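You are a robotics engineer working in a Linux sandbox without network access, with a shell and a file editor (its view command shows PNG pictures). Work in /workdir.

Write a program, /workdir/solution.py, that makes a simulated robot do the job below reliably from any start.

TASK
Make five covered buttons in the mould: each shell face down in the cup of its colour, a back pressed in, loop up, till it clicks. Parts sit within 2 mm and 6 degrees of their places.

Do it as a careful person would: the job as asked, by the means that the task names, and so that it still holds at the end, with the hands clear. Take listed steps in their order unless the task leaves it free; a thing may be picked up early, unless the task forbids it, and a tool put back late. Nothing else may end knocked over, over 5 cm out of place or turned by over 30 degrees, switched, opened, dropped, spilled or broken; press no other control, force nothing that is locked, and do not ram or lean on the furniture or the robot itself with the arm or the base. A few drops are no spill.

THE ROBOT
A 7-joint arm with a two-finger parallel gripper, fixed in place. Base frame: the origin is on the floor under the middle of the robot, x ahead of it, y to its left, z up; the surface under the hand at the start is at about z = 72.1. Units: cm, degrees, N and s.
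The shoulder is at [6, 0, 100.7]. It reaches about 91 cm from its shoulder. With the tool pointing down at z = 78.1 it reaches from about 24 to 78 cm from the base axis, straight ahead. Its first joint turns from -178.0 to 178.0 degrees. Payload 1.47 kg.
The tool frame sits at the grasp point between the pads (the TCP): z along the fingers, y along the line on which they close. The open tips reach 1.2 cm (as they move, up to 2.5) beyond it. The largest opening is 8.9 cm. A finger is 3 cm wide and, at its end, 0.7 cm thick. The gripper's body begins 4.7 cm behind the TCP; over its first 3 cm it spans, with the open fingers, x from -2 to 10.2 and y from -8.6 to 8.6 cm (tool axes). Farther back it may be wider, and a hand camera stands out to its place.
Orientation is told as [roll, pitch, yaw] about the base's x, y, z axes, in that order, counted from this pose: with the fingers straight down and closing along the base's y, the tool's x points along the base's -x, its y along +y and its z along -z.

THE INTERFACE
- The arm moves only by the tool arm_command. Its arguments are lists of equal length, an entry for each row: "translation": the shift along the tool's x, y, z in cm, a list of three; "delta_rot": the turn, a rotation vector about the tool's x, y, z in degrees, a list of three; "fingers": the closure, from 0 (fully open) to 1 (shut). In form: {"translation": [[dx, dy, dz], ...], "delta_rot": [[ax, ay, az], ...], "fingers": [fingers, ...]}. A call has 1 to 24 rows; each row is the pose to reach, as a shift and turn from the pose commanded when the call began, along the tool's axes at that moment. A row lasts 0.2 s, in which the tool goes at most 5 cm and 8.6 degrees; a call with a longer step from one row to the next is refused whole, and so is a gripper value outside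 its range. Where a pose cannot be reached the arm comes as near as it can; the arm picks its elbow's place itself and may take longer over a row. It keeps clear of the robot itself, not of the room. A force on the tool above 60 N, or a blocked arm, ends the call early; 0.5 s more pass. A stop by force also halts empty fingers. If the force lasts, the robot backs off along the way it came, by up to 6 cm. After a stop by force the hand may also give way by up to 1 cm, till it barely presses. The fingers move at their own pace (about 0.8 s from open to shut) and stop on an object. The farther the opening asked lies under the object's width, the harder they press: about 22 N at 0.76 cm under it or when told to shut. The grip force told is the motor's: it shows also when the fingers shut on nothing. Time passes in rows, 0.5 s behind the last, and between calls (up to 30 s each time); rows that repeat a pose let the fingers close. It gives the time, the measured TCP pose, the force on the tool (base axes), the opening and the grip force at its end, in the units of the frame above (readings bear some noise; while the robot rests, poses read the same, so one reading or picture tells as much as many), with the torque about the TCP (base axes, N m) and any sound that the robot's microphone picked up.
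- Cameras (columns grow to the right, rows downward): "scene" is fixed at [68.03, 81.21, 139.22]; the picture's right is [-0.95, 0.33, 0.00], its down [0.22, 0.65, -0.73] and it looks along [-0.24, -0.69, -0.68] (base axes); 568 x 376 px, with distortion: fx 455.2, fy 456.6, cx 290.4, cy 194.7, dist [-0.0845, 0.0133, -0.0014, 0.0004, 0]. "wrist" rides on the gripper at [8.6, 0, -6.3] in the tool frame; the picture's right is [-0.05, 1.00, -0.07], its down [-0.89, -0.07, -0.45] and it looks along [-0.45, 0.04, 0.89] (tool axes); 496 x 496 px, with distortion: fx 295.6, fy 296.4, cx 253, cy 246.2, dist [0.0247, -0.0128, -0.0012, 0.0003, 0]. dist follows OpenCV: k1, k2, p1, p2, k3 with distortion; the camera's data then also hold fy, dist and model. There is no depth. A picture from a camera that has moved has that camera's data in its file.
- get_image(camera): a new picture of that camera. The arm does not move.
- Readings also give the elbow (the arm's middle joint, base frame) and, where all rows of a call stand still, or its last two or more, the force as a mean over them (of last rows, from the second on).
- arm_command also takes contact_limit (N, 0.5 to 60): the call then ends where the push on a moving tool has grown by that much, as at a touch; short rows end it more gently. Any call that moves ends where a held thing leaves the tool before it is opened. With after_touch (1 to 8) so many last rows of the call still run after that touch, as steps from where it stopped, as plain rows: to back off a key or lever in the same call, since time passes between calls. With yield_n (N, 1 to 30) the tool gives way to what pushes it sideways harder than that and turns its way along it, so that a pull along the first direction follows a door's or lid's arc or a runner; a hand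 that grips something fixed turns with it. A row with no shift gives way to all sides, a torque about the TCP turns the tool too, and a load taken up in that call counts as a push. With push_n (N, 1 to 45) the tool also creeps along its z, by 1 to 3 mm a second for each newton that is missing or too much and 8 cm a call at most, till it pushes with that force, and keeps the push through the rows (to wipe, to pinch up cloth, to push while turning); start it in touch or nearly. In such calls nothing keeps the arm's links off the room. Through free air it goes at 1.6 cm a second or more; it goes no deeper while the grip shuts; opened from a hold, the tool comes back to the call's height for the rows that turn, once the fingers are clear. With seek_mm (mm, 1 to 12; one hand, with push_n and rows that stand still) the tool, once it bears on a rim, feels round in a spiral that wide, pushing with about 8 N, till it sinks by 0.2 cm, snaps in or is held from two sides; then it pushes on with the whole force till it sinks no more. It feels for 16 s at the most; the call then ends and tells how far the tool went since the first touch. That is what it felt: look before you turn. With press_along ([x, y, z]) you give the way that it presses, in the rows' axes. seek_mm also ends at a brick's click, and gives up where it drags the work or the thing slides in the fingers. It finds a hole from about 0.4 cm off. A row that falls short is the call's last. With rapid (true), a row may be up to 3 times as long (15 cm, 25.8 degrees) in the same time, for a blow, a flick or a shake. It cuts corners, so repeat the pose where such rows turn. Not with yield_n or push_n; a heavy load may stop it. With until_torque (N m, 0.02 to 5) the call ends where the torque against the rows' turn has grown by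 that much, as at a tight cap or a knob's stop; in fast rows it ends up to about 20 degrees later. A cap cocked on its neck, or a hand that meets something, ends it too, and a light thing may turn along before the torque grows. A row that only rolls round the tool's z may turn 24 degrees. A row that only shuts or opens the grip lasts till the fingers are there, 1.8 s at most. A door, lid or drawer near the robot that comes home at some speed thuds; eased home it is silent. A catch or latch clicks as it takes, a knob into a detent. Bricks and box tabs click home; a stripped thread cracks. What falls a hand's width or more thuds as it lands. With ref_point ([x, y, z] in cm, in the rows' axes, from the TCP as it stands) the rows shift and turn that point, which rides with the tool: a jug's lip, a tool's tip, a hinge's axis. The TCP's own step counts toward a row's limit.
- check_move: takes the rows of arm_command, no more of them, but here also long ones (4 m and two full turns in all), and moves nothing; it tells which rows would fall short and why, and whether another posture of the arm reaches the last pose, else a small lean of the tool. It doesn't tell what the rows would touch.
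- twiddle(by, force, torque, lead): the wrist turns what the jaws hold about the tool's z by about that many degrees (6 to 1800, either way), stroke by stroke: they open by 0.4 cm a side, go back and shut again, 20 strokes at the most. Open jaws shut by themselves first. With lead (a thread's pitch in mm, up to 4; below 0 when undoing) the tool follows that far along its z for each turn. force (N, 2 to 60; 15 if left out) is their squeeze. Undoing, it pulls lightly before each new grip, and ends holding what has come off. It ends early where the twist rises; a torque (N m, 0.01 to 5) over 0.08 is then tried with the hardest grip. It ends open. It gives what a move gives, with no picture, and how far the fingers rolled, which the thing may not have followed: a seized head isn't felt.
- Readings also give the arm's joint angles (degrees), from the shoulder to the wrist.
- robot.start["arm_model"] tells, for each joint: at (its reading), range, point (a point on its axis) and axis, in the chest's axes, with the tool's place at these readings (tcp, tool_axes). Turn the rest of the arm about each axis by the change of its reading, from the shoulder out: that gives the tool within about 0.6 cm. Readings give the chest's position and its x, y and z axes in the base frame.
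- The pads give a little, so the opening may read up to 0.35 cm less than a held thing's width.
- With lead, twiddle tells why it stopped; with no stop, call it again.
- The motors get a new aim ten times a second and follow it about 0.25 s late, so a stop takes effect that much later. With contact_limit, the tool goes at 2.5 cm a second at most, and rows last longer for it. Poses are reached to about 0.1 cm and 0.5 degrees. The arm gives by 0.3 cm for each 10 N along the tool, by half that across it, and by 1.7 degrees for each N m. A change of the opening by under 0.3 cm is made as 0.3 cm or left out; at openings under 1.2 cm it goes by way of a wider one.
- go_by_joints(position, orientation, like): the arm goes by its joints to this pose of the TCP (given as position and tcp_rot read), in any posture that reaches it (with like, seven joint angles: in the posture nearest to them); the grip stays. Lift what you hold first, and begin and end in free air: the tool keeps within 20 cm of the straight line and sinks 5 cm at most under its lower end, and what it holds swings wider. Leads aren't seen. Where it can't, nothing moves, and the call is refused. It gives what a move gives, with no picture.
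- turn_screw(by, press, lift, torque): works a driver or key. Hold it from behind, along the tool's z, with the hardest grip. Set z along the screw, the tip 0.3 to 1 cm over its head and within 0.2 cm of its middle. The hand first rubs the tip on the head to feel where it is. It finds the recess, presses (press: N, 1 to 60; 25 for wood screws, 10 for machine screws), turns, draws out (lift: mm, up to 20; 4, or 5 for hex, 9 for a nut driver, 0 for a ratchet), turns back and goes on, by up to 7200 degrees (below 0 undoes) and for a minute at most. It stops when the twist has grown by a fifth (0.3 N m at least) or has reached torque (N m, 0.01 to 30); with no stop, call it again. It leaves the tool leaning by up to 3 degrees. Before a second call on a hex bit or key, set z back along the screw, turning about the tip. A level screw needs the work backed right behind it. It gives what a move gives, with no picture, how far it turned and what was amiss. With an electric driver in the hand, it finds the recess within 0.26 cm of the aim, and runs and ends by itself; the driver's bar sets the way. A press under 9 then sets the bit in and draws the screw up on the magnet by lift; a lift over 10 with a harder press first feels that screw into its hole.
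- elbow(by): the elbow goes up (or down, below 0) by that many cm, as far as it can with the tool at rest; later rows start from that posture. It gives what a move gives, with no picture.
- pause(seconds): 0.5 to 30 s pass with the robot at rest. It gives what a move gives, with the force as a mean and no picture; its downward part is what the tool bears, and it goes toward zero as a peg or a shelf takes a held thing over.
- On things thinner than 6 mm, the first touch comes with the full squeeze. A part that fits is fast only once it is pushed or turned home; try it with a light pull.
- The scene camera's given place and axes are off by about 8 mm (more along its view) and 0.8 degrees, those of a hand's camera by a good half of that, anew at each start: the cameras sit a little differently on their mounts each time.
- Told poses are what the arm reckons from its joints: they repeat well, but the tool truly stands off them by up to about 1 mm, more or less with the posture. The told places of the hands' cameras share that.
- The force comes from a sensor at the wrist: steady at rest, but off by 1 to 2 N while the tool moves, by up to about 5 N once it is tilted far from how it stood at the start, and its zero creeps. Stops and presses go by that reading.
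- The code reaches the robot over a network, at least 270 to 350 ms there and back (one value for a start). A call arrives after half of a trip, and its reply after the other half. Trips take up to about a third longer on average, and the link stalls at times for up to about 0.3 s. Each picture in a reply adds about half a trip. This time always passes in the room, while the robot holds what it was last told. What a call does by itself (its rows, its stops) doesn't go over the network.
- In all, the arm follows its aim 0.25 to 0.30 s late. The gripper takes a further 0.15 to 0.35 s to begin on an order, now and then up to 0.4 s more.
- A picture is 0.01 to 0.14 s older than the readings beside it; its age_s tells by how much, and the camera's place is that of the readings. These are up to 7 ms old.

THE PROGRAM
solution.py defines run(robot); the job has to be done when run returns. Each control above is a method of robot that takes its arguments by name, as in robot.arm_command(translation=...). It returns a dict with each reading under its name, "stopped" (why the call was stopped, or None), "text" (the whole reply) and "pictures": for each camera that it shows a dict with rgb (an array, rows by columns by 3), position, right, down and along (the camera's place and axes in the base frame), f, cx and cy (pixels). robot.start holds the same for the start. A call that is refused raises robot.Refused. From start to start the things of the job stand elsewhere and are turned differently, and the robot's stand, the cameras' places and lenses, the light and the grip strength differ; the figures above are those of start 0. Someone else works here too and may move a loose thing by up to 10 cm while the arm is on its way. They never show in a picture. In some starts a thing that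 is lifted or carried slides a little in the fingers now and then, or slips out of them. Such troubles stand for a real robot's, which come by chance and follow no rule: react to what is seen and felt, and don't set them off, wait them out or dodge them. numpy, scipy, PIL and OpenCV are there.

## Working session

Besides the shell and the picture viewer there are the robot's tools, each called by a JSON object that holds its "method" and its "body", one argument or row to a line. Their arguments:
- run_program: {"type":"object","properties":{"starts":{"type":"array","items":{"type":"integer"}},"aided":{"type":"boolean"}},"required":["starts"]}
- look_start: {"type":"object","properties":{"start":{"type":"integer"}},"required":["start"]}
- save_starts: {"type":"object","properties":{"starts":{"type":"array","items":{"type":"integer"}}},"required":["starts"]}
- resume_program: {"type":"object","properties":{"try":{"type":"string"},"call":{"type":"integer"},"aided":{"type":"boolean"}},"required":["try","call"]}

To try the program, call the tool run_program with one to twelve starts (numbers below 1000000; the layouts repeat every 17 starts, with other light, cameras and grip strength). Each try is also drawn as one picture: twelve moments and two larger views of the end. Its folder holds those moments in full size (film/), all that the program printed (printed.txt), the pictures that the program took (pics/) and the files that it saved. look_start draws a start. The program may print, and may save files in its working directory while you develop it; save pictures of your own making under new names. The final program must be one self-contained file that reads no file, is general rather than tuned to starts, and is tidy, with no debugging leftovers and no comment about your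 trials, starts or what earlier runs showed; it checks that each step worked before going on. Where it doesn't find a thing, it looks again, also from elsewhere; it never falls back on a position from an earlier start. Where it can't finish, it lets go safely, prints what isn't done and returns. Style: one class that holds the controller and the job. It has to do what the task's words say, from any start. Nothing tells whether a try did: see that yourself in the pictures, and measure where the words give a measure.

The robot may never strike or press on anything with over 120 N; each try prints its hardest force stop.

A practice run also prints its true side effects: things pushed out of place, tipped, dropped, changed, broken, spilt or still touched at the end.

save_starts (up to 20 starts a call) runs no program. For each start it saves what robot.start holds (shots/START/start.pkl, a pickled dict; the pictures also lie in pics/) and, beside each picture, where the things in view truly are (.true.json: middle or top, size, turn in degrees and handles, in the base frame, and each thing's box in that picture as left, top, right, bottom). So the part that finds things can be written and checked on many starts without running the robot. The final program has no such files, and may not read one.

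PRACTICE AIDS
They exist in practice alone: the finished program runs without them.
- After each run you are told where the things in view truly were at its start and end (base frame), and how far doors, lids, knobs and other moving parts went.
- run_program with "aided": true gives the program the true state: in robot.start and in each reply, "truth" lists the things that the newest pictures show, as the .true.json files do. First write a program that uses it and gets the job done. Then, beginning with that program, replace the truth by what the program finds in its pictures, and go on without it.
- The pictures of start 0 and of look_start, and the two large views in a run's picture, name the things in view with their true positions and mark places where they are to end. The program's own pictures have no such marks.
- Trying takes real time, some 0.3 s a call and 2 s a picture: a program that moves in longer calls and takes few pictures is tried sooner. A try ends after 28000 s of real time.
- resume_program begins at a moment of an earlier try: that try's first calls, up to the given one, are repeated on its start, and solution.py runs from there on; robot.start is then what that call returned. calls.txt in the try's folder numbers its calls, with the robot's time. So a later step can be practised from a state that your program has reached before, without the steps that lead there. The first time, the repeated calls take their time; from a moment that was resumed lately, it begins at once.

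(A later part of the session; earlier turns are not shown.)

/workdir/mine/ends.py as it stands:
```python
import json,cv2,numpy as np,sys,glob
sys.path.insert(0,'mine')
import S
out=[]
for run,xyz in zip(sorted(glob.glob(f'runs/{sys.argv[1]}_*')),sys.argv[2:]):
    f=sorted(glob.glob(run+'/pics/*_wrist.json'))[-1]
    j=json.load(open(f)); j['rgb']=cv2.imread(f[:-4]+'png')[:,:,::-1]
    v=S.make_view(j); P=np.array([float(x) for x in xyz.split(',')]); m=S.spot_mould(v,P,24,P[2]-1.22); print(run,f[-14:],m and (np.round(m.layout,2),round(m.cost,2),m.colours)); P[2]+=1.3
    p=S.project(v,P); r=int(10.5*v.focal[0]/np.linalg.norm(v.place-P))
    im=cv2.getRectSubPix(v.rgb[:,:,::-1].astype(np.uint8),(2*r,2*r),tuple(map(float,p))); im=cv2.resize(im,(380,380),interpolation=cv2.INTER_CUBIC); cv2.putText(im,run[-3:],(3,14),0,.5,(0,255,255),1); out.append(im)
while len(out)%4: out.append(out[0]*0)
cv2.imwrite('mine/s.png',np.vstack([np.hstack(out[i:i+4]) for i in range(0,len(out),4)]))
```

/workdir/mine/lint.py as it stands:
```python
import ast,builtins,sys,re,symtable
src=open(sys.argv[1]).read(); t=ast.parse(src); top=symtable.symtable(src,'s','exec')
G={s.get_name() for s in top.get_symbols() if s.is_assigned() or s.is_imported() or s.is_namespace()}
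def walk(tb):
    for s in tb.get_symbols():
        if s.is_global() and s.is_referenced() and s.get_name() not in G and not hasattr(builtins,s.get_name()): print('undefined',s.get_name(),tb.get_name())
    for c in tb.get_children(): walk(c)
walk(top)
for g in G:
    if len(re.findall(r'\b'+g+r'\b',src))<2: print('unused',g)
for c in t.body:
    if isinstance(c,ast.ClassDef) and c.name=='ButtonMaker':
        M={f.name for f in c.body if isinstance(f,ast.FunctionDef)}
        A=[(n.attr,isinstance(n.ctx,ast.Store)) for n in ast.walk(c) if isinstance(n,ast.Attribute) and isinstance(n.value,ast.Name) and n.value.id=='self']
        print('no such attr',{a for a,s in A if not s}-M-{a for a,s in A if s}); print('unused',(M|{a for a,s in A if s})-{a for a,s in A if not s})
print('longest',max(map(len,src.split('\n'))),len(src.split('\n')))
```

{"method": "run_program", "body": {
  "starts": [158,159,160,161,162,163,164,165,166,167,168,169]
}}

```text
start 158: the program ran to its end; ended at 539 s after 251 calls; force stops 0; side effects: none; picture: runs/043_start158/film.png
truly, at the start (base frame, cm): red button shell middle [37.1, 30.2, 73.5], turned -143.0 degrees; green button shell middle [43.4, 45.1, 73.5], turned -4.0 degrees; blue button shell middle [37.8, 50.0, 73.5], turned 40.0 degrees; yellow button shell middle [64.7, 11.3, 73.5], turned -36.0 degrees; pink button shell middle [33.1, 20.8, 73.5], turned 114.0 degrees; large button back middle [72.1, -4.1, 73.8], turned 179.0 degrees; large button back middle [28.1, 44.3, 73.8], turned 68.0 degrees; large button back middle [54.8, 4.9, 73.8], turned 3.0 degrees; small button back middle [51.5, -0.3, 73.8], turned -123.0 degrees; small button back middle [73.1, 1.6, 73.8], turned -46.0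 degrees; grey button shell middle [29.0, 32.5, 73.5], turned 98.0 degrees; lint roller middle [60.5, 38.6, 75.5], turned 151.0 degrees; button mould middle [52.8, 22.0, 74.2], turned -102.0 degrees
truly, at the end (base frame, cm): red button shell middle [56.7, 27.2, 75.3], turned -159.0 degrees; green button shell middle [55.5, 21.3, 75.3], turned -31.0 degrees; blue button shell middle [54.3, 15.6, 75.3], turned 16.0 degrees; yellow button shell middle [50.5, 25.5, 75.3], turned -17.0 degrees; pink button shell middle [49.2, 19.7, 75.3], turned 100.0 degrees; large button back middle [55.5, 21.3, 76.2], turned -178.0 degrees; large button back middle [56.7, 27.2, 76.2], turned 36.0 degrees; large button back middle [54.3, 15.6, 76.2], turned 15.0 degrees; small button back middle [50.5, 25.5, 76.2], turned -92.0 degrees; small button back middle [49.2, 19.7, 76.2], turned -45.0 degrees; button mould middle [52.8, 22.0, 74.2], turned -102.0 degrees; lint roller middle [60.5, 38.6, 75.5], turned 151.0 degrees; grey button shell middle [29.0, 32.5, 73.5], turned 98.0 degrees; small green basket middle [89.0, 3.7, 75.9], turned 135.0 degrees

start 159: the program ran to its end; ended at 403 s after 192 calls; force stops 0; side effects: none; picture: runs/043_start159/film.png
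truly, at the start (base frame, cm): red button shell middle [21.9, 47.0, 73.3], turned 127.0 degrees; green button shell middle [40.8, 12.4, 73.3], turned -112.0 degrees; blue button shell middle [30.3, 57.0, 73.3], turned 148.0 degrees; yellow button shell middle [50.4, 29.8, 73.3], turned 133.0 degrees; pink button shell middle [26.6, 25.1, 73.3], turned -10.0 degrees; large button back middle [21.5, 40.1, 73.6], turned 156.0 degrees; large button back middle [43.6, 7.8, 73.6], turned -135.0 degrees; large button back middle [19.6, 54.1, 73.6], turned -5.0 degrees; small button back middle [48.1, 18.6, 73.6], turned -84.0 degrees; small button back middle [39.8, 60.0, 73.6], turned -19.0 degrees; button mould middle [36.2, 35.2, 74.0], turned -73.0 degrees; lint roller middle [46.1, 47.3, 75.2], turned 145.0 degrees; small green basket middle [68.3, 21.8, 76.0], turned 111.0 degrees
truly, at the end (base frame, cm): red button shell middle [37.1, 41.7, 75.1], turned 115.0 degrees; green button shell middle [38.8, 35.9, 75.1], turned -84.0 degrees; blue button shell middle [40.5, 30.2, 75.1], turned 123.0 degrees; yellow button shell middle [32.4, 37.1, 75.1], turned 153.0 degrees; pink button shell middle [34.2, 31.4, 75.1], turned -12.0 degrees; large button back middle [37.1, 41.7, 76.0], turned 139.0 degrees; large button back middle [40.5, 30.2, 76.0], turned -106.0 degrees; large button back middle [38.8, 35.9, 76.0], turned -35.0 degrees; small button back middle [32.4, 37.1, 76.0], turned -54.0 degrees; small button back middle [34.2, 31.4, 76.0], turned -32.0 degrees; button mould middle [36.2, 35.2, 74.0], turned -73.0 degrees; lint roller middle [46.1, 47.3, 75.2], turned 145.0 degrees; grey button shell middle [13.7, 44.4, 73.3], turned 161.0 degrees; small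 green basket middle [68.3, 21.8, 76.0], turned 111.0 degrees

start 160: the program ran to its end; ended at 631 s after 297 calls; force stops 0; side effects: none; picture: runs/043_start160/film.png
truly, at the start (base frame, cm): red button shell middle [20.1, 50.6, 72.5], turned 58.0 degrees; green button shell middle [57.8, 52.1, 72.5], turned 82.0 degrees; blue button shell middle [51.4, 38.6, 72.5], turned 47.0 degrees; yellow button shell middle [47.1, 31.6, 72.5], turned -139.0 degrees; pink button shell middle [27.9, 77.9, 72.5], turned -67.0 degrees; large button back middle [60.0, 25.3, 72.8], turned -154.0 degrees; large button back middle [24.5, 44.4, 72.8], turned 61.0 degrees; large button back middle [18.1, 70.6, 72.8], turned 55.0 degrees; small button back middle [41.8, 36.5, 72.8], turned -12.0 degrees; small button back middle [57.8, 29.9, 72.8], turned 41.0 degrees
truly, at the end (base frame, cm): red button shell middle [35.0, 55.2, 74.4], turned 49.0 degrees; green button shell middle [41.2, 53.3, 74.4], turned 89.0 degrees; blue button shell middle [47.3, 51.5, 74.4], turned 33.0 degrees; yellow button shell middle [36.3, 48.4, 74.4], turned -119.0 degrees; pink button shell middle [42.4, 46.5, 74.4], turned -90.0 degrees; large button back middle [47.3, 51.5, 75.4], turned -127.0 degrees; large button back middle [35.0, 55.2, 75.4], turned 52.0 degrees; large button back middle [41.2, 53.3, 75.4], turned -5.0 degrees; small button back middle [36.3, 48.4, 75.4], turned 1.0 degrees; small button back middle [42.4, 46.5, 75.4], turned 26.0 degrees; button mould middle [40.3, 50.5, 73.2], turned -17.0 degrees; lint roller middle [39.7, 64.8, 74.6], turned 149.0 degrees; grey button shell middle [15.1, 57.2, 72.5], turned -167.0 degrees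; small green basket middle [70.5, 44.2, 74.9], turned 166.0 degrees
Trouble: the part slipped out of the fingers
Trouble: the part slipped out of the fingers

start 161: the program ran to its end; ended at 553 s after 261 calls; force stops 0; side effects: none; picture: runs/043_start161/film.png
truly, at the start (base frame, cm): red button shell middle [46.4, 8.5, 71.7], turned 131.0 degrees; green button shell middle [59.4, 13.9, 71.7], turned -12.0 degrees; blue button shell middle [37.6, 41.0, 71.7], turned 128.0 degrees; yellow button shell middle [28.7, 26.2, 71.7], turned 126.0 degrees; pink button shell middle [36.4, 21.8, 71.7], turned 118.0 degrees; large button back middle [60.7, -8.3, 72.0], turned 103.0 degrees; large button back middle [38.3, 54.9, 72.0], turned -46.0 degrees; large button back middle [29.4, 49.2, 72.0], turned -139.0 degrees; small button back middle [55.9, 17.1, 72.0], turned 111.0 degrees; small button back middle [71.2, 4.1, 72.0], turned 139.0 degrees; button mould middle [47.1, 26.3, 72.4], turned -61.0 degrees
truly, at the end (base frame, cm): red button shell middle [46.7, 32.4, 73.4], turned 156.0 degrees; green button shell middle [49.4, 27.5, 73.4], turned 3.0 degrees; blue button shell middle [52.0, 22.6, 73.4], turned 102.0 degrees; yellow button shell middle [43.3, 27.4, 73.4], turned 113.0 degrees; pink button shell middle [46.0, 22.5, 73.4], turned 112.0 degrees; large button back middle [52.0, 22.6, 74.2], turned 137.0 degrees; large button back middle [49.4, 27.5, 74.2], turned 158.0 degrees; large button back middle [46.7, 32.4, 74.2], turned -164.0 degrees; small button back middle [43.3, 27.4, 74.2], turned 128.0 degrees; small button back middle [46.0, 22.5, 74.2], turned 164.0 degrees; button mould middle [47.1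, 26.3, 72.4], turned -61.0 degrees; lint roller middle [50.0, 45.8, 73.6], turned 159.0 degrees; grey button shell middle [22.6, 35.2, 71.7], turned 116.0 degrees; small green basket middle [81.5, 10.8, 74.1], turned 148.0 degrees
Trouble: the part slipped out of the fingers

start 162: the program ran to its end; ended at 455 s after 223 calls; force stops 0; side effects: none; picture: runs/043_start162/film.png
truly, at the start (base frame, cm): red button shell middle [39.8, 50.0, 71.5], turned -143.0 degrees; green button shell middle [56.5, 19.9, 71.5], turned -52.0 degrees; blue button shell middle [67.1, 7.2, 71.5], turned 137.0 degrees; yellow button shell middle [37.2, 32.2, 71.5], turned -128.0 degrees; pink button shell middle [33.2, 64.5, 71.5], turned -45.0 degrees; large button back middle [23.5, 53.0, 71.8], turned -114.0 degrees; large button back middle [43.5, 23.5, 71.8], turned 92.0 degrees; large button back middle [62.6, 18.8, 71.8], turned -124.0 degrees; small button back middle [42.2, 60.3, 71.8], turned -4.0 degrees; small button back middle [65.4, 28.7, 71.8], turned 144.0 degrees; button mould middle [49.5, 38.1, 72.2], turned -65.0 degrees; grey button shell middle [29.3, 49.3, 71.5], turned 100.0 degrees; lint roller middle [58.1, 56.7, 73.5], turned -177.0 degrees
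truly, at the end (base frame, cm): red button shell middle [49.3, 44.5, 73.3], turned -152.0 degrees; green button shell middle [51.9, 39.2, 73.3], turned -47.0 degrees; blue button shell middle [54.5, 33.9, 73.3], turned 165.0 degrees; yellow button shell middle [45.5, 39.4, 73.3], turned -129.0 degrees; pink button shell middle [48.0, 34.2, 73.3], turned -101.0 degrees; large button back middle [51.9, 39.2, 74.2], turned -143.0 degrees; large button back middle [49.3, 44.5, 74.2], turned 121.0 degrees; large button back middle [54.5, 33.9, 74.2], turned -106.0 degrees; small button back middle [48.0, 34.2, 74.2], turned -24.0 degrees; small button back middle [45.5, 39.4, 74.2], turned 163.0 degrees; button mould middle [49.4, 38.0, 72.2], turned -64.0 degrees; lint roller middle [58.1, 56.7, 73.5], turned -177.0 degrees; grey button shell middle [29.3, 49.3, 71.5], turned 100.0 degrees; small green basket middle [85.3, 20.4, 74.2], turned 130.0 degrees
Trouble: the fingers missed the part

start 163: the program ran to its end; ended at 448 s after 210 calls; force stops 0; side effects: none; picture: runs/043_start163/film.png
truly, at the start (base frame, cm): red button shell middle [65.3, 21.9, 71.8], turned 179.0 degrees; green button shell middle [26.9, 49.4, 71.8], turned 167.0 degrees; blue button shell middle [28.8, 29.3, 71.8], turned 167.0 degrees; yellow button shell middle [13.2, 45.2, 71.8], turned 4.0 degrees; pink button shell middle [71.1, 31.9, 71.8], turned -121.0 degrees; large button back middle [59.3, 24.3, 72.1], turned -68.0 degrees; large button back middle [38.2, 45.6, 72.1], turned 123.0 degrees; large button back middle [45.7, 13.9, 72.1], turned -30.0 degrees; small button back middle [63.1, 29.7, 72.1], turned 72.0 degrees; small button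 back middle [62.7, 10.8, 72.1], turned -98.0 degrees; button mould middle [46.2, 30.0, 72.5], turned -26.0 degrees; lint roller middle [52.0, 44.8, 73.7], turned 117.0 degrees; grey button shell middle [23.9, 36.3, 71.8], turned 166.0 degrees
truly, at the end (base frame, cm): red button shell middle [42.0, 35.1, 73.6], turned -177.0 degrees; green button shell middle [47.4, 32.5, 73.6], turned 139.0 degrees; blue button shell middle [52.7, 30.0, 73.6], turned 141.0 degrees; yellow button shell middle [42.3, 28.7, 73.6], turned -41.0 degrees; pink button shell middle [47.6, 26.1, 73.6], turned -127.0 degrees; large button back middle [42.0, 35.1, 74.5], turned -49.0 degrees; large button back middle [47.4, 32.5, 74.5], turned 105.0 degrees; large button back middle [52.7, 30.0, 74.5], turned -15.0 degrees; small button back middle [42.3, 28.7, 74.5], turned 83.0 degrees; small button back middle [47.6, 26.1, 74.5], turned -76.0 degrees; button mould middle [46.2, 30.0, 72.5], turned -26.0 degrees; lint roller middle [52.0, 44.8, 73.7], turned 117.0 degrees; grey button shell middle [23.9, 36.3, 71.8], turned 166.0 degrees; small green basket middle [80.6, 17.6, 74.3], turned 143.0 degrees

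start 164: the program ran to its end; ended at 465 s after 215 calls; force stops 0; side effects: none; picture: runs/043_start164/film.png
truly, at the start (base frame, cm): red button shell middle [34.2, 55.7, 72.1], turned 118.0 degrees; green button shell middle [42.5, 18.2, 72.1], turned 0.0 degrees; blue button shell middle [51.8, 48.5, 72.1], turned 43.0 degrees; yellow button shell middle [50.7, 5.5, 72.1], turned -26.0 degrees; pink button shell middle [48.2, 38.8, 72.1], turned 58.0 degrees; large button back middle [48.0, 18.6, 72.3], turned 103.0 degrees; large button back middle [59.5, 0.0, 72.3], turned 10.0 degrees; large button back middle [70.0, 0.4, 72.3], turned -106.0 degrees; small button back middle [62.5, 7.8, 72.3], turned 78.0 degrees; small button back middle [65.9, 10.4, 72.3], turned -116.0 degrees; button mould middle [56.5, 23.7, 72.7], turned -65.0 degrees
truly, at the end (base frame, cm): red button shell middle [56.5, 30.0, 73.8], turned 23.0 degrees; green button shell middle [58.9, 24.8, 73.8], turned -58.0 degrees; blue button shell middle [61.3, 19.6, 73.8], turned 17.0 degrees; yellow button shell middle [52.7, 25.1, 73.8], turned -6.0 degrees; pink button shell middle [55.1, 19.9, 73.8], turned 38.0 degrees; large button back middle [56.5, 30.0, 74.6], turned 85.0 degrees; large button back middle [58.9, 24.8, 74.6], turned 15.0 degrees; large button back middle [61.3, 19.6, 74.6], turned -87.0 degrees; small button back middle [55.1, 19.9, 74.6], turned 94.0 degrees; small button back middle [52.7, 25.1, 74.6], turned -97.0 degrees; button mould middle [56.5, 23.7, 72.7], turned -65.0 degrees; lint roller middle [66.1, 36.2, 82.4], turned 137.0 degrees; grey button shell middle [34.1, 36.4, 72.1], turned -176.0 degrees; small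 green basket middle [89.5, 7.4, 74.5], turned 119.0 degrees

start 165: the program ran to its end; ended at 534 s after 247 calls; force stops 0; side effects: none; picture: runs/043_start165/film.png
truly, at the start (base frame, cm): red button shell middle [24.0, 45.9, 72.9], turned 65.0 degrees; green button shell middle [22.0, 38.4, 72.9], turned 58.0 degrees; blue button shell middle [33.4, 52.2, 72.9], turned -95.0 degrees; yellow button shell middle [22.5, 67.8, 72.9], turned -51.0 degrees; pink button shell middle [71.7, 18.7, 72.9], turned -145.0 degrees; large button back middle [49.3, 17.3, 73.1], turned -30.0 degrees; large button back middle [61.9, 29.1, 73.1], turned -75.0 degrees; large button back middle [58.3, 21.9, 73.1], turned 123.0 degrees; small button back middle [32.3, 33.6, 73.1], turned 50.0 degrees; small button back middle [57.7, 44.7, 73.1], turned -14.0 degrees
truly, at the end (base frame, cm): red button shell middle [39.8, 45.1, 74.6], turned 34.0 degrees; green button shell middle [44.7, 42.5, 74.6], turned 38.0 degrees; blue button shell middle [49.6, 39.9, 74.6], turned -136.0 degrees; yellow button shell middle [39.8, 39.1, 74.6], turned -74.0 degrees; pink button shell middle [44.7, 36.5, 74.6], turned -114.0 degrees; large button back middle [44.7, 42.5, 75.4], turned -6.0 degrees; large button back middle [39.8, 45.1, 75.4], turned -54.0 degrees; large button back middle [49.6, 39.9, 75.4], turned 146.0 degrees; small button back middle [44.7, 36.5, 75.4], turned 41.0 degrees; small button back middle [39.8, 39.1, 75.4], turned -7.0 degrees; button mould middle [43.5, 40.3, 73.5], turned -28.0 degrees; lint roller middle [48.7, 57.6, 75.0], turned -171.0 degrees; grey button shell middle [16.9, 44.7, 72.9], turned -163.0 degrees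; small green basket middle [75.1, 34.5, 75.2], turned 146.0 degrees
Trouble: the fingers missed the part

start 166: the program ran to its end; ended at 630 s after 307 calls; force stops 0; side effects: none; picture: runs/043_start166/film.png
truly, at the start (base frame, cm): red button shell middle [61.8, 13.4, 71.7], turned 145.0 degrees; green button shell middle [48.9, 57.5, 71.7], turned 60.0 degrees; blue button shell middle [37.2, 51.4, 71.7], turned -34.0 degrees; yellow button shell middle [74.0, 21.0, 71.7], turned -82.0 degrees; pink button shell middle [63.8, 19.5, 71.7], turned -159.0 degrees; large button back middle [41.0, 39.2, 71.9], turned 42.0 degrees; large button back middle [44.5, 43.4, 71.9], turned -78.0 degrees; large button back middle [43.4, 19.9, 71.9], turned -83.0 degrees; small button back middle [54.6, 54.0, 71.9], turned -113.0 degrees; small button back middle [68.6, 12.0, 71.9], turned 57.0 degrees; button mould middle [50.8, 27.8, 72.4], turned -47.0 degrees
truly, at the end (base frame, cm): red button shell middle [48.7, 34.1, 73.5], turned 172.0 degrees; green button shell middle [52.8, 29.7, 73.5], turned 109.0 degrees; blue button shell middle [57.0, 25.3, 73.5], turned -69.0 degrees; yellow button shell middle [46.5, 27.9, 73.5], turned -69.0 degrees; pink button shell middle [50.6, 23.5, 73.5], turned -148.0 degrees; large button back middle [52.8, 29.7, 74.4], turned 28.0 degrees; large button back middle [57.0, 25.3, 74.4], turned -103.0 degrees; large button back middle [48.7, 34.1, 74.4], turned -74.0 degrees; small button back middle [50.6, 23.5, 74.4], turned -127.0 degrees; small button back middle [46.5, 27.9, 74.4], turned 103.0 degrees; button mould middle [50.8, 27.8, 72.4], turned -47.0 degrees; lint roller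 middle [62.7, 42.1, 73.5], turned 145.0 degrees; grey button shell middle [29.0, 40.2, 71.7], turned 85.0 degrees; small green basket middle [85.4, 7.7, 74.3], turned 157.0 degrees
Trouble: the part slipped out of the fingers
Trouble: the part slipped out of the fingers
Trouble: the part slipped out of the fingers

start 167: the program ran to its end; ended at 477 s after 216 calls; force stops 0; side effects: none; picture: runs/043_start167/film.png
truly, at the start (base frame, cm): red button shell middle [50.0, 65.2, 73.0], turned -119.0 degrees; green button shell middle [30.8, 52.6, 73.0], turned 109.0 degrees; blue button shell middle [20.5, 54.9, 73.0], turned -142.0 degrees; yellow button shell middle [32.1, 67.7, 73.0], turned -46.0 degrees; pink button shell middle [43.4, 17.9, 73.0], turned 80.0 degrees; large button back middle [56.4, 40.0, 73.2], turned -139.0 degrees; large button back middle [49.9, 25.3, 73.2], turned -116.0 degrees; large button back middle [34.1, 29.4, 73.2], turned -98.0 degrees; small button back middle [27.5, 43.3, 73.2], turned 50.0 degrees; small button back middle [59.1, 8.6, 73.2], turned 71.0 degrees; button mould middle [41.6, 38.2, 73.7], turned -28.0 degrees; lint roller middle [46.4, 54.8, 83.3], turned 178.0 degrees; grey button shell middle [20.0, 47.5, 73.0], turned 95.0 degrees
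truly, at the end (base frame, cm): red button shell middle [37.7, 43.4, 74.7], turned -139.0 degrees; green button shell middle [42.8, 40.6, 74.7], turned 92.0 degrees; blue button shell middle [48.0, 37.9, 74.7], turned -172.0 degrees; yellow button shell middle [37.6, 37.1, 74.7], turned -63.0 degrees; pink button shell middle [42.7, 34.3, 74.7], turned 97.0 degrees; large button back middle [42.8, 40.6, 75.6], turned -133.0 degrees; large button back middle [48.0, 37.9, 75.6], turned -104.0 degrees; large button back middle [37.7, 43.4, 75.6], turned -88.0 degrees; small button back middle [37.6, 37.1, 75.6], turned 38.0 degrees; small button back middle [42.7, 34.3, 75.6], turned 105.0 degrees; button mould middle [41.6, 38.2, 73.7], turned -28.0 degrees; lint roller middle [46.4, 54.8, 83.3], turned 178.0 degrees; grey button shell middle [20.0, 47.5, 73.0], turned 95.0 degrees; small green basket middle [72.9, 26.5, 75.6], turned 169.0 degrees
Trouble: the part slipped out of the fingers

start 168: the program ran to its end; ended at 508 s after 240 calls; force stops 0; side effects: none; picture: runs/043_start168/film.png
truly, at the start (base frame, cm): red button shell middle [61.7, 21.6, 72.4], turned -34.0 degrees; green button shell middle [35.5, 34.1, 72.4], turned -46.0 degrees; blue button shell middle [38.1, 39.7, 72.4], turned 163.0 degrees; yellow button shell middle [66.5, 16.8, 72.4], turned 152.0 degrees; pink button shell middle [44.7, 15.7, 72.4], turned -28.0 degrees; large button back middle [64.2, 26.7, 72.7], turned 73.0 degrees; large button back middle [40.7, 20.4, 72.7], turned -33.0 degrees; large button back middle [33.9, 26.3, 72.7], turned -42.0 degrees; small button back middle [28.5, 51.9, 72.7], turned -92.0 degrees; small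 button back middle [35.9, 46.1, 72.7], turned -177.0 degrees; grey button shell middle [24.9, 37.6, 72.4], turned 87.0 degrees; button mould middle [50.1, 30.9, 73.1], turned -26.0 degrees; lint roller middle [48.3, 45.9, 74.5], turned 141.0 degrees
truly, at the end (base frame, cm): red button shell middle [45.8, 36.2, 74.2], turned 10.0 degrees; green button shell middle [51.4, 33.5, 74.2], turned 5.0 degrees; blue button shell middle [56.9, 30.8, 74.2], turned 140.0 degrees; yellow button shell middle [46.0, 29.5, 74.2], turned 175.0 degrees; pink button shell middle [51.5, 26.8, 74.2], turned -23.0 degrees; large button back middle [56.9, 30.8, 75.2], turned 79.0 degrees; large button back middle [45.8, 36.2, 75.2], turned -23.0 degrees; large button back middle [51.4, 33.5, 75.2], turned -114.0 degrees; small button back middle [51.5, 26.8, 75.2], turned -116.0 degrees; small button back middle [46.0, 29.5, 75.2], turned 125.0 degrees; button mould middle [50.1, 30.9, 73.1], turned -26.0 degrees; lint roller middle [48.3, 45.9, 74.5], turned 141.0 degrees; grey button shell middle [24.9, 37.6, 72.4], turned 87.0 degrees; small green basket middle [86.7, 14.3, 74.8], turned 92.0 degrees
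Trouble: the part slipped out of the fingers

start 169: the program ran to its end; ended at 473 s after 232 calls; force stops 0; side effects: none; picture: runs/043_start169/film.png
truly, at the start (base frame, cm): red button shell middle [31.4, 53.7, 73.3], turned -126.0 degrees; green button shell middle [62.8, 50.9, 73.3], turned 163.0 degrees; blue button shell middle [60.7, 34.5, 73.3], turned -153.0 degrees; yellow button shell middle [32.3, 39.9, 73.3], turned 107.0 degrees; pink button shell middle [45.3, 32.8, 73.3], turned 27.0 degrees; large button back middle [41.9, 27.8, 73.6], turned 13.0 degrees; large button back middle [51.7, 32.2, 73.6], turned -12.0 degrees; large button back middle [18.2, 56.7, 73.6], turned 40.0 degrees; small button back middle [62.0, 24.0, 73.6], turned -66.0 degrees; small button back middle [38.4, 57.3, 73.6], turned -86.0 degrees; grey button shell middle [20.9, 51.2, 73.3], turned 96.0 degrees; button mould middle [45.5, 45.8, 74.0], turned -36.0 degrees; lint roller middle [40.9, 66.0, 84.0], turned 157.0 degrees
truly, at the end (base frame, cm): red button shell middle [42.1, 51.7, 75.1], turned -136.0 degrees; green button shell middle [47.1, 48.1, 75.1], turned 142.0 degrees; blue button shell middle [52.0, 44.6, 75.1], turned -141.0 degrees; yellow button shell middle [41.2, 45.2, 75.1], turned 116.0 degrees; pink button shell middle [46.1, 41.6, 75.1], turned 31.0 degrees; large button back middle [47.1, 48.1, 76.0], turned 25.0 degrees; large button back middle [42.1, 51.7, 76.0], turned 7.0 degrees; large button back middle [52.0, 44.6, 76.0], turned 7.0 degrees; small button back middle [46.1, 41.6, 76.0], turned -43.0 degrees; small button back middle [41.2, 45.2, 76.0], turned -70.0 degrees; button mould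 middle [45.5, 45.8, 74.0], turned -36.0 degrees; lint roller middle [40.9, 66.0, 84.0], turned 157.0 degrees; grey button shell middle [20.9, 51.2, 73.3], turned 96.0 degrees; small green basket middle [79.6, 35.9, 76.0], turned 100.0 degrees
Trouble: the fingers missed the part
```

```bash
cd /workdir && cmp solution.py mine/final_v4.py && echo same && python3 mine/lint.py solution.py; python3 mine/ends.py 043 52.8,22,74.2 36.2,35.2,74 40.3,50.5,73.2 47.1,26.3,72.4 49.5,38,72.2 46.2,30,72.5 56.5,23.7,72.7 43.5,40.3,73.5 50.8,27.8,72.4 41.6,38.2,73.7 50.1,30.9,73.1 45.5,45.8,74; ls -la mine/s.png; ls runs | tail -15
```

```text
same
unused run
no such attr set()
unused {'work', '__init__'}
longest 123 1521
runs/043_start158 294_wrist.json (array([ 52.78,  21.25, 257.8 ,   0.98]), np.float64(0.26), ('red', 'green', 'blue', 'yellow', 'pink'))
runs/043_start159 229_wrist.json (array([ 35.52,  35.5 , 286.2 ,   0.95]), np.float64(0.43), ('red', 'green', 'blue', 'yellow', 'pink'))
runs/043_start160 342_wrist.json (array([ 39.96,  50.27, 339.8 ,   1.1 ]), np.float64(0.41), ('red', 'green', 'blue', 'yellow', 'pink'))
runs/043_start161 304_wrist.json (array([ 46.5 ,  25.55, 298.6 ,   0.98]), np.float64(0.24), ('red', 'green', 'blue', 'yellow', 'pink'))
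runs/043_start162 263_wrist.json (array([ 49.66,  38.4 , 296.4 ,   0.98]), np.float64(0.22), ('red', 'green', 'blue', 'yellow', 'pink'))
runs/043_start163 248_wrist.json (array([ 46.09,  30.03, 337.2 ,   0.98]), np.float64(0.42), ('red', 'green', 'blue', 'yellow', 'pink'))
runs/043_start164 254_wrist.json (array([ 56.82,  23.43, 294.8 ,   0.98]), np.float64(0.26), ('red', 'green', 'blue', 'yellow', 'pink'))
runs/043_start165 289_wrist.json (array([ 43.14,  40.12, 331.  ,   0.9 ]), np.float64(0.27), ('red', 'green', 'blue', 'yellow', 'pink'))
runs/043_start166 352_wrist.json (array([ 50.81,  27.91, 312.4 ,   0.98]), np.float64(0.3), ('red', 'green', 'blue', 'yellow', 'pink'))
runs/043_start167 256_wrist.json (array([ 41.6 ,  38.44, 331.4 ,   0.95]), np.float64(0.29), ('red', 'green', 'blue', 'yellow', 'pink'))
runs/043_start168 281_wrist.json (array([ 49.48,  30.98, 335.2 ,   0.98]), np.float64(0.41), ('red', 'green', 'blue', 'yellow', 'pink'))
runs/043_start169 273_wrist.json (array([ 45.92,  45.69, 320.2 ,   0.98]), np.float64(0.45), ('red', 'green', 'blue', 'yellow', 'pink'))
-rw-r--r-- 1 agent agent 2327949 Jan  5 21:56 mine/s.png
041_start71
041_start88
042_start105
043_start158
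043_start159
043_start160
043_start161
043_start162
043_start163
043_start164
043_start165
043_start166
043_start167
043_start168
043_start169
```

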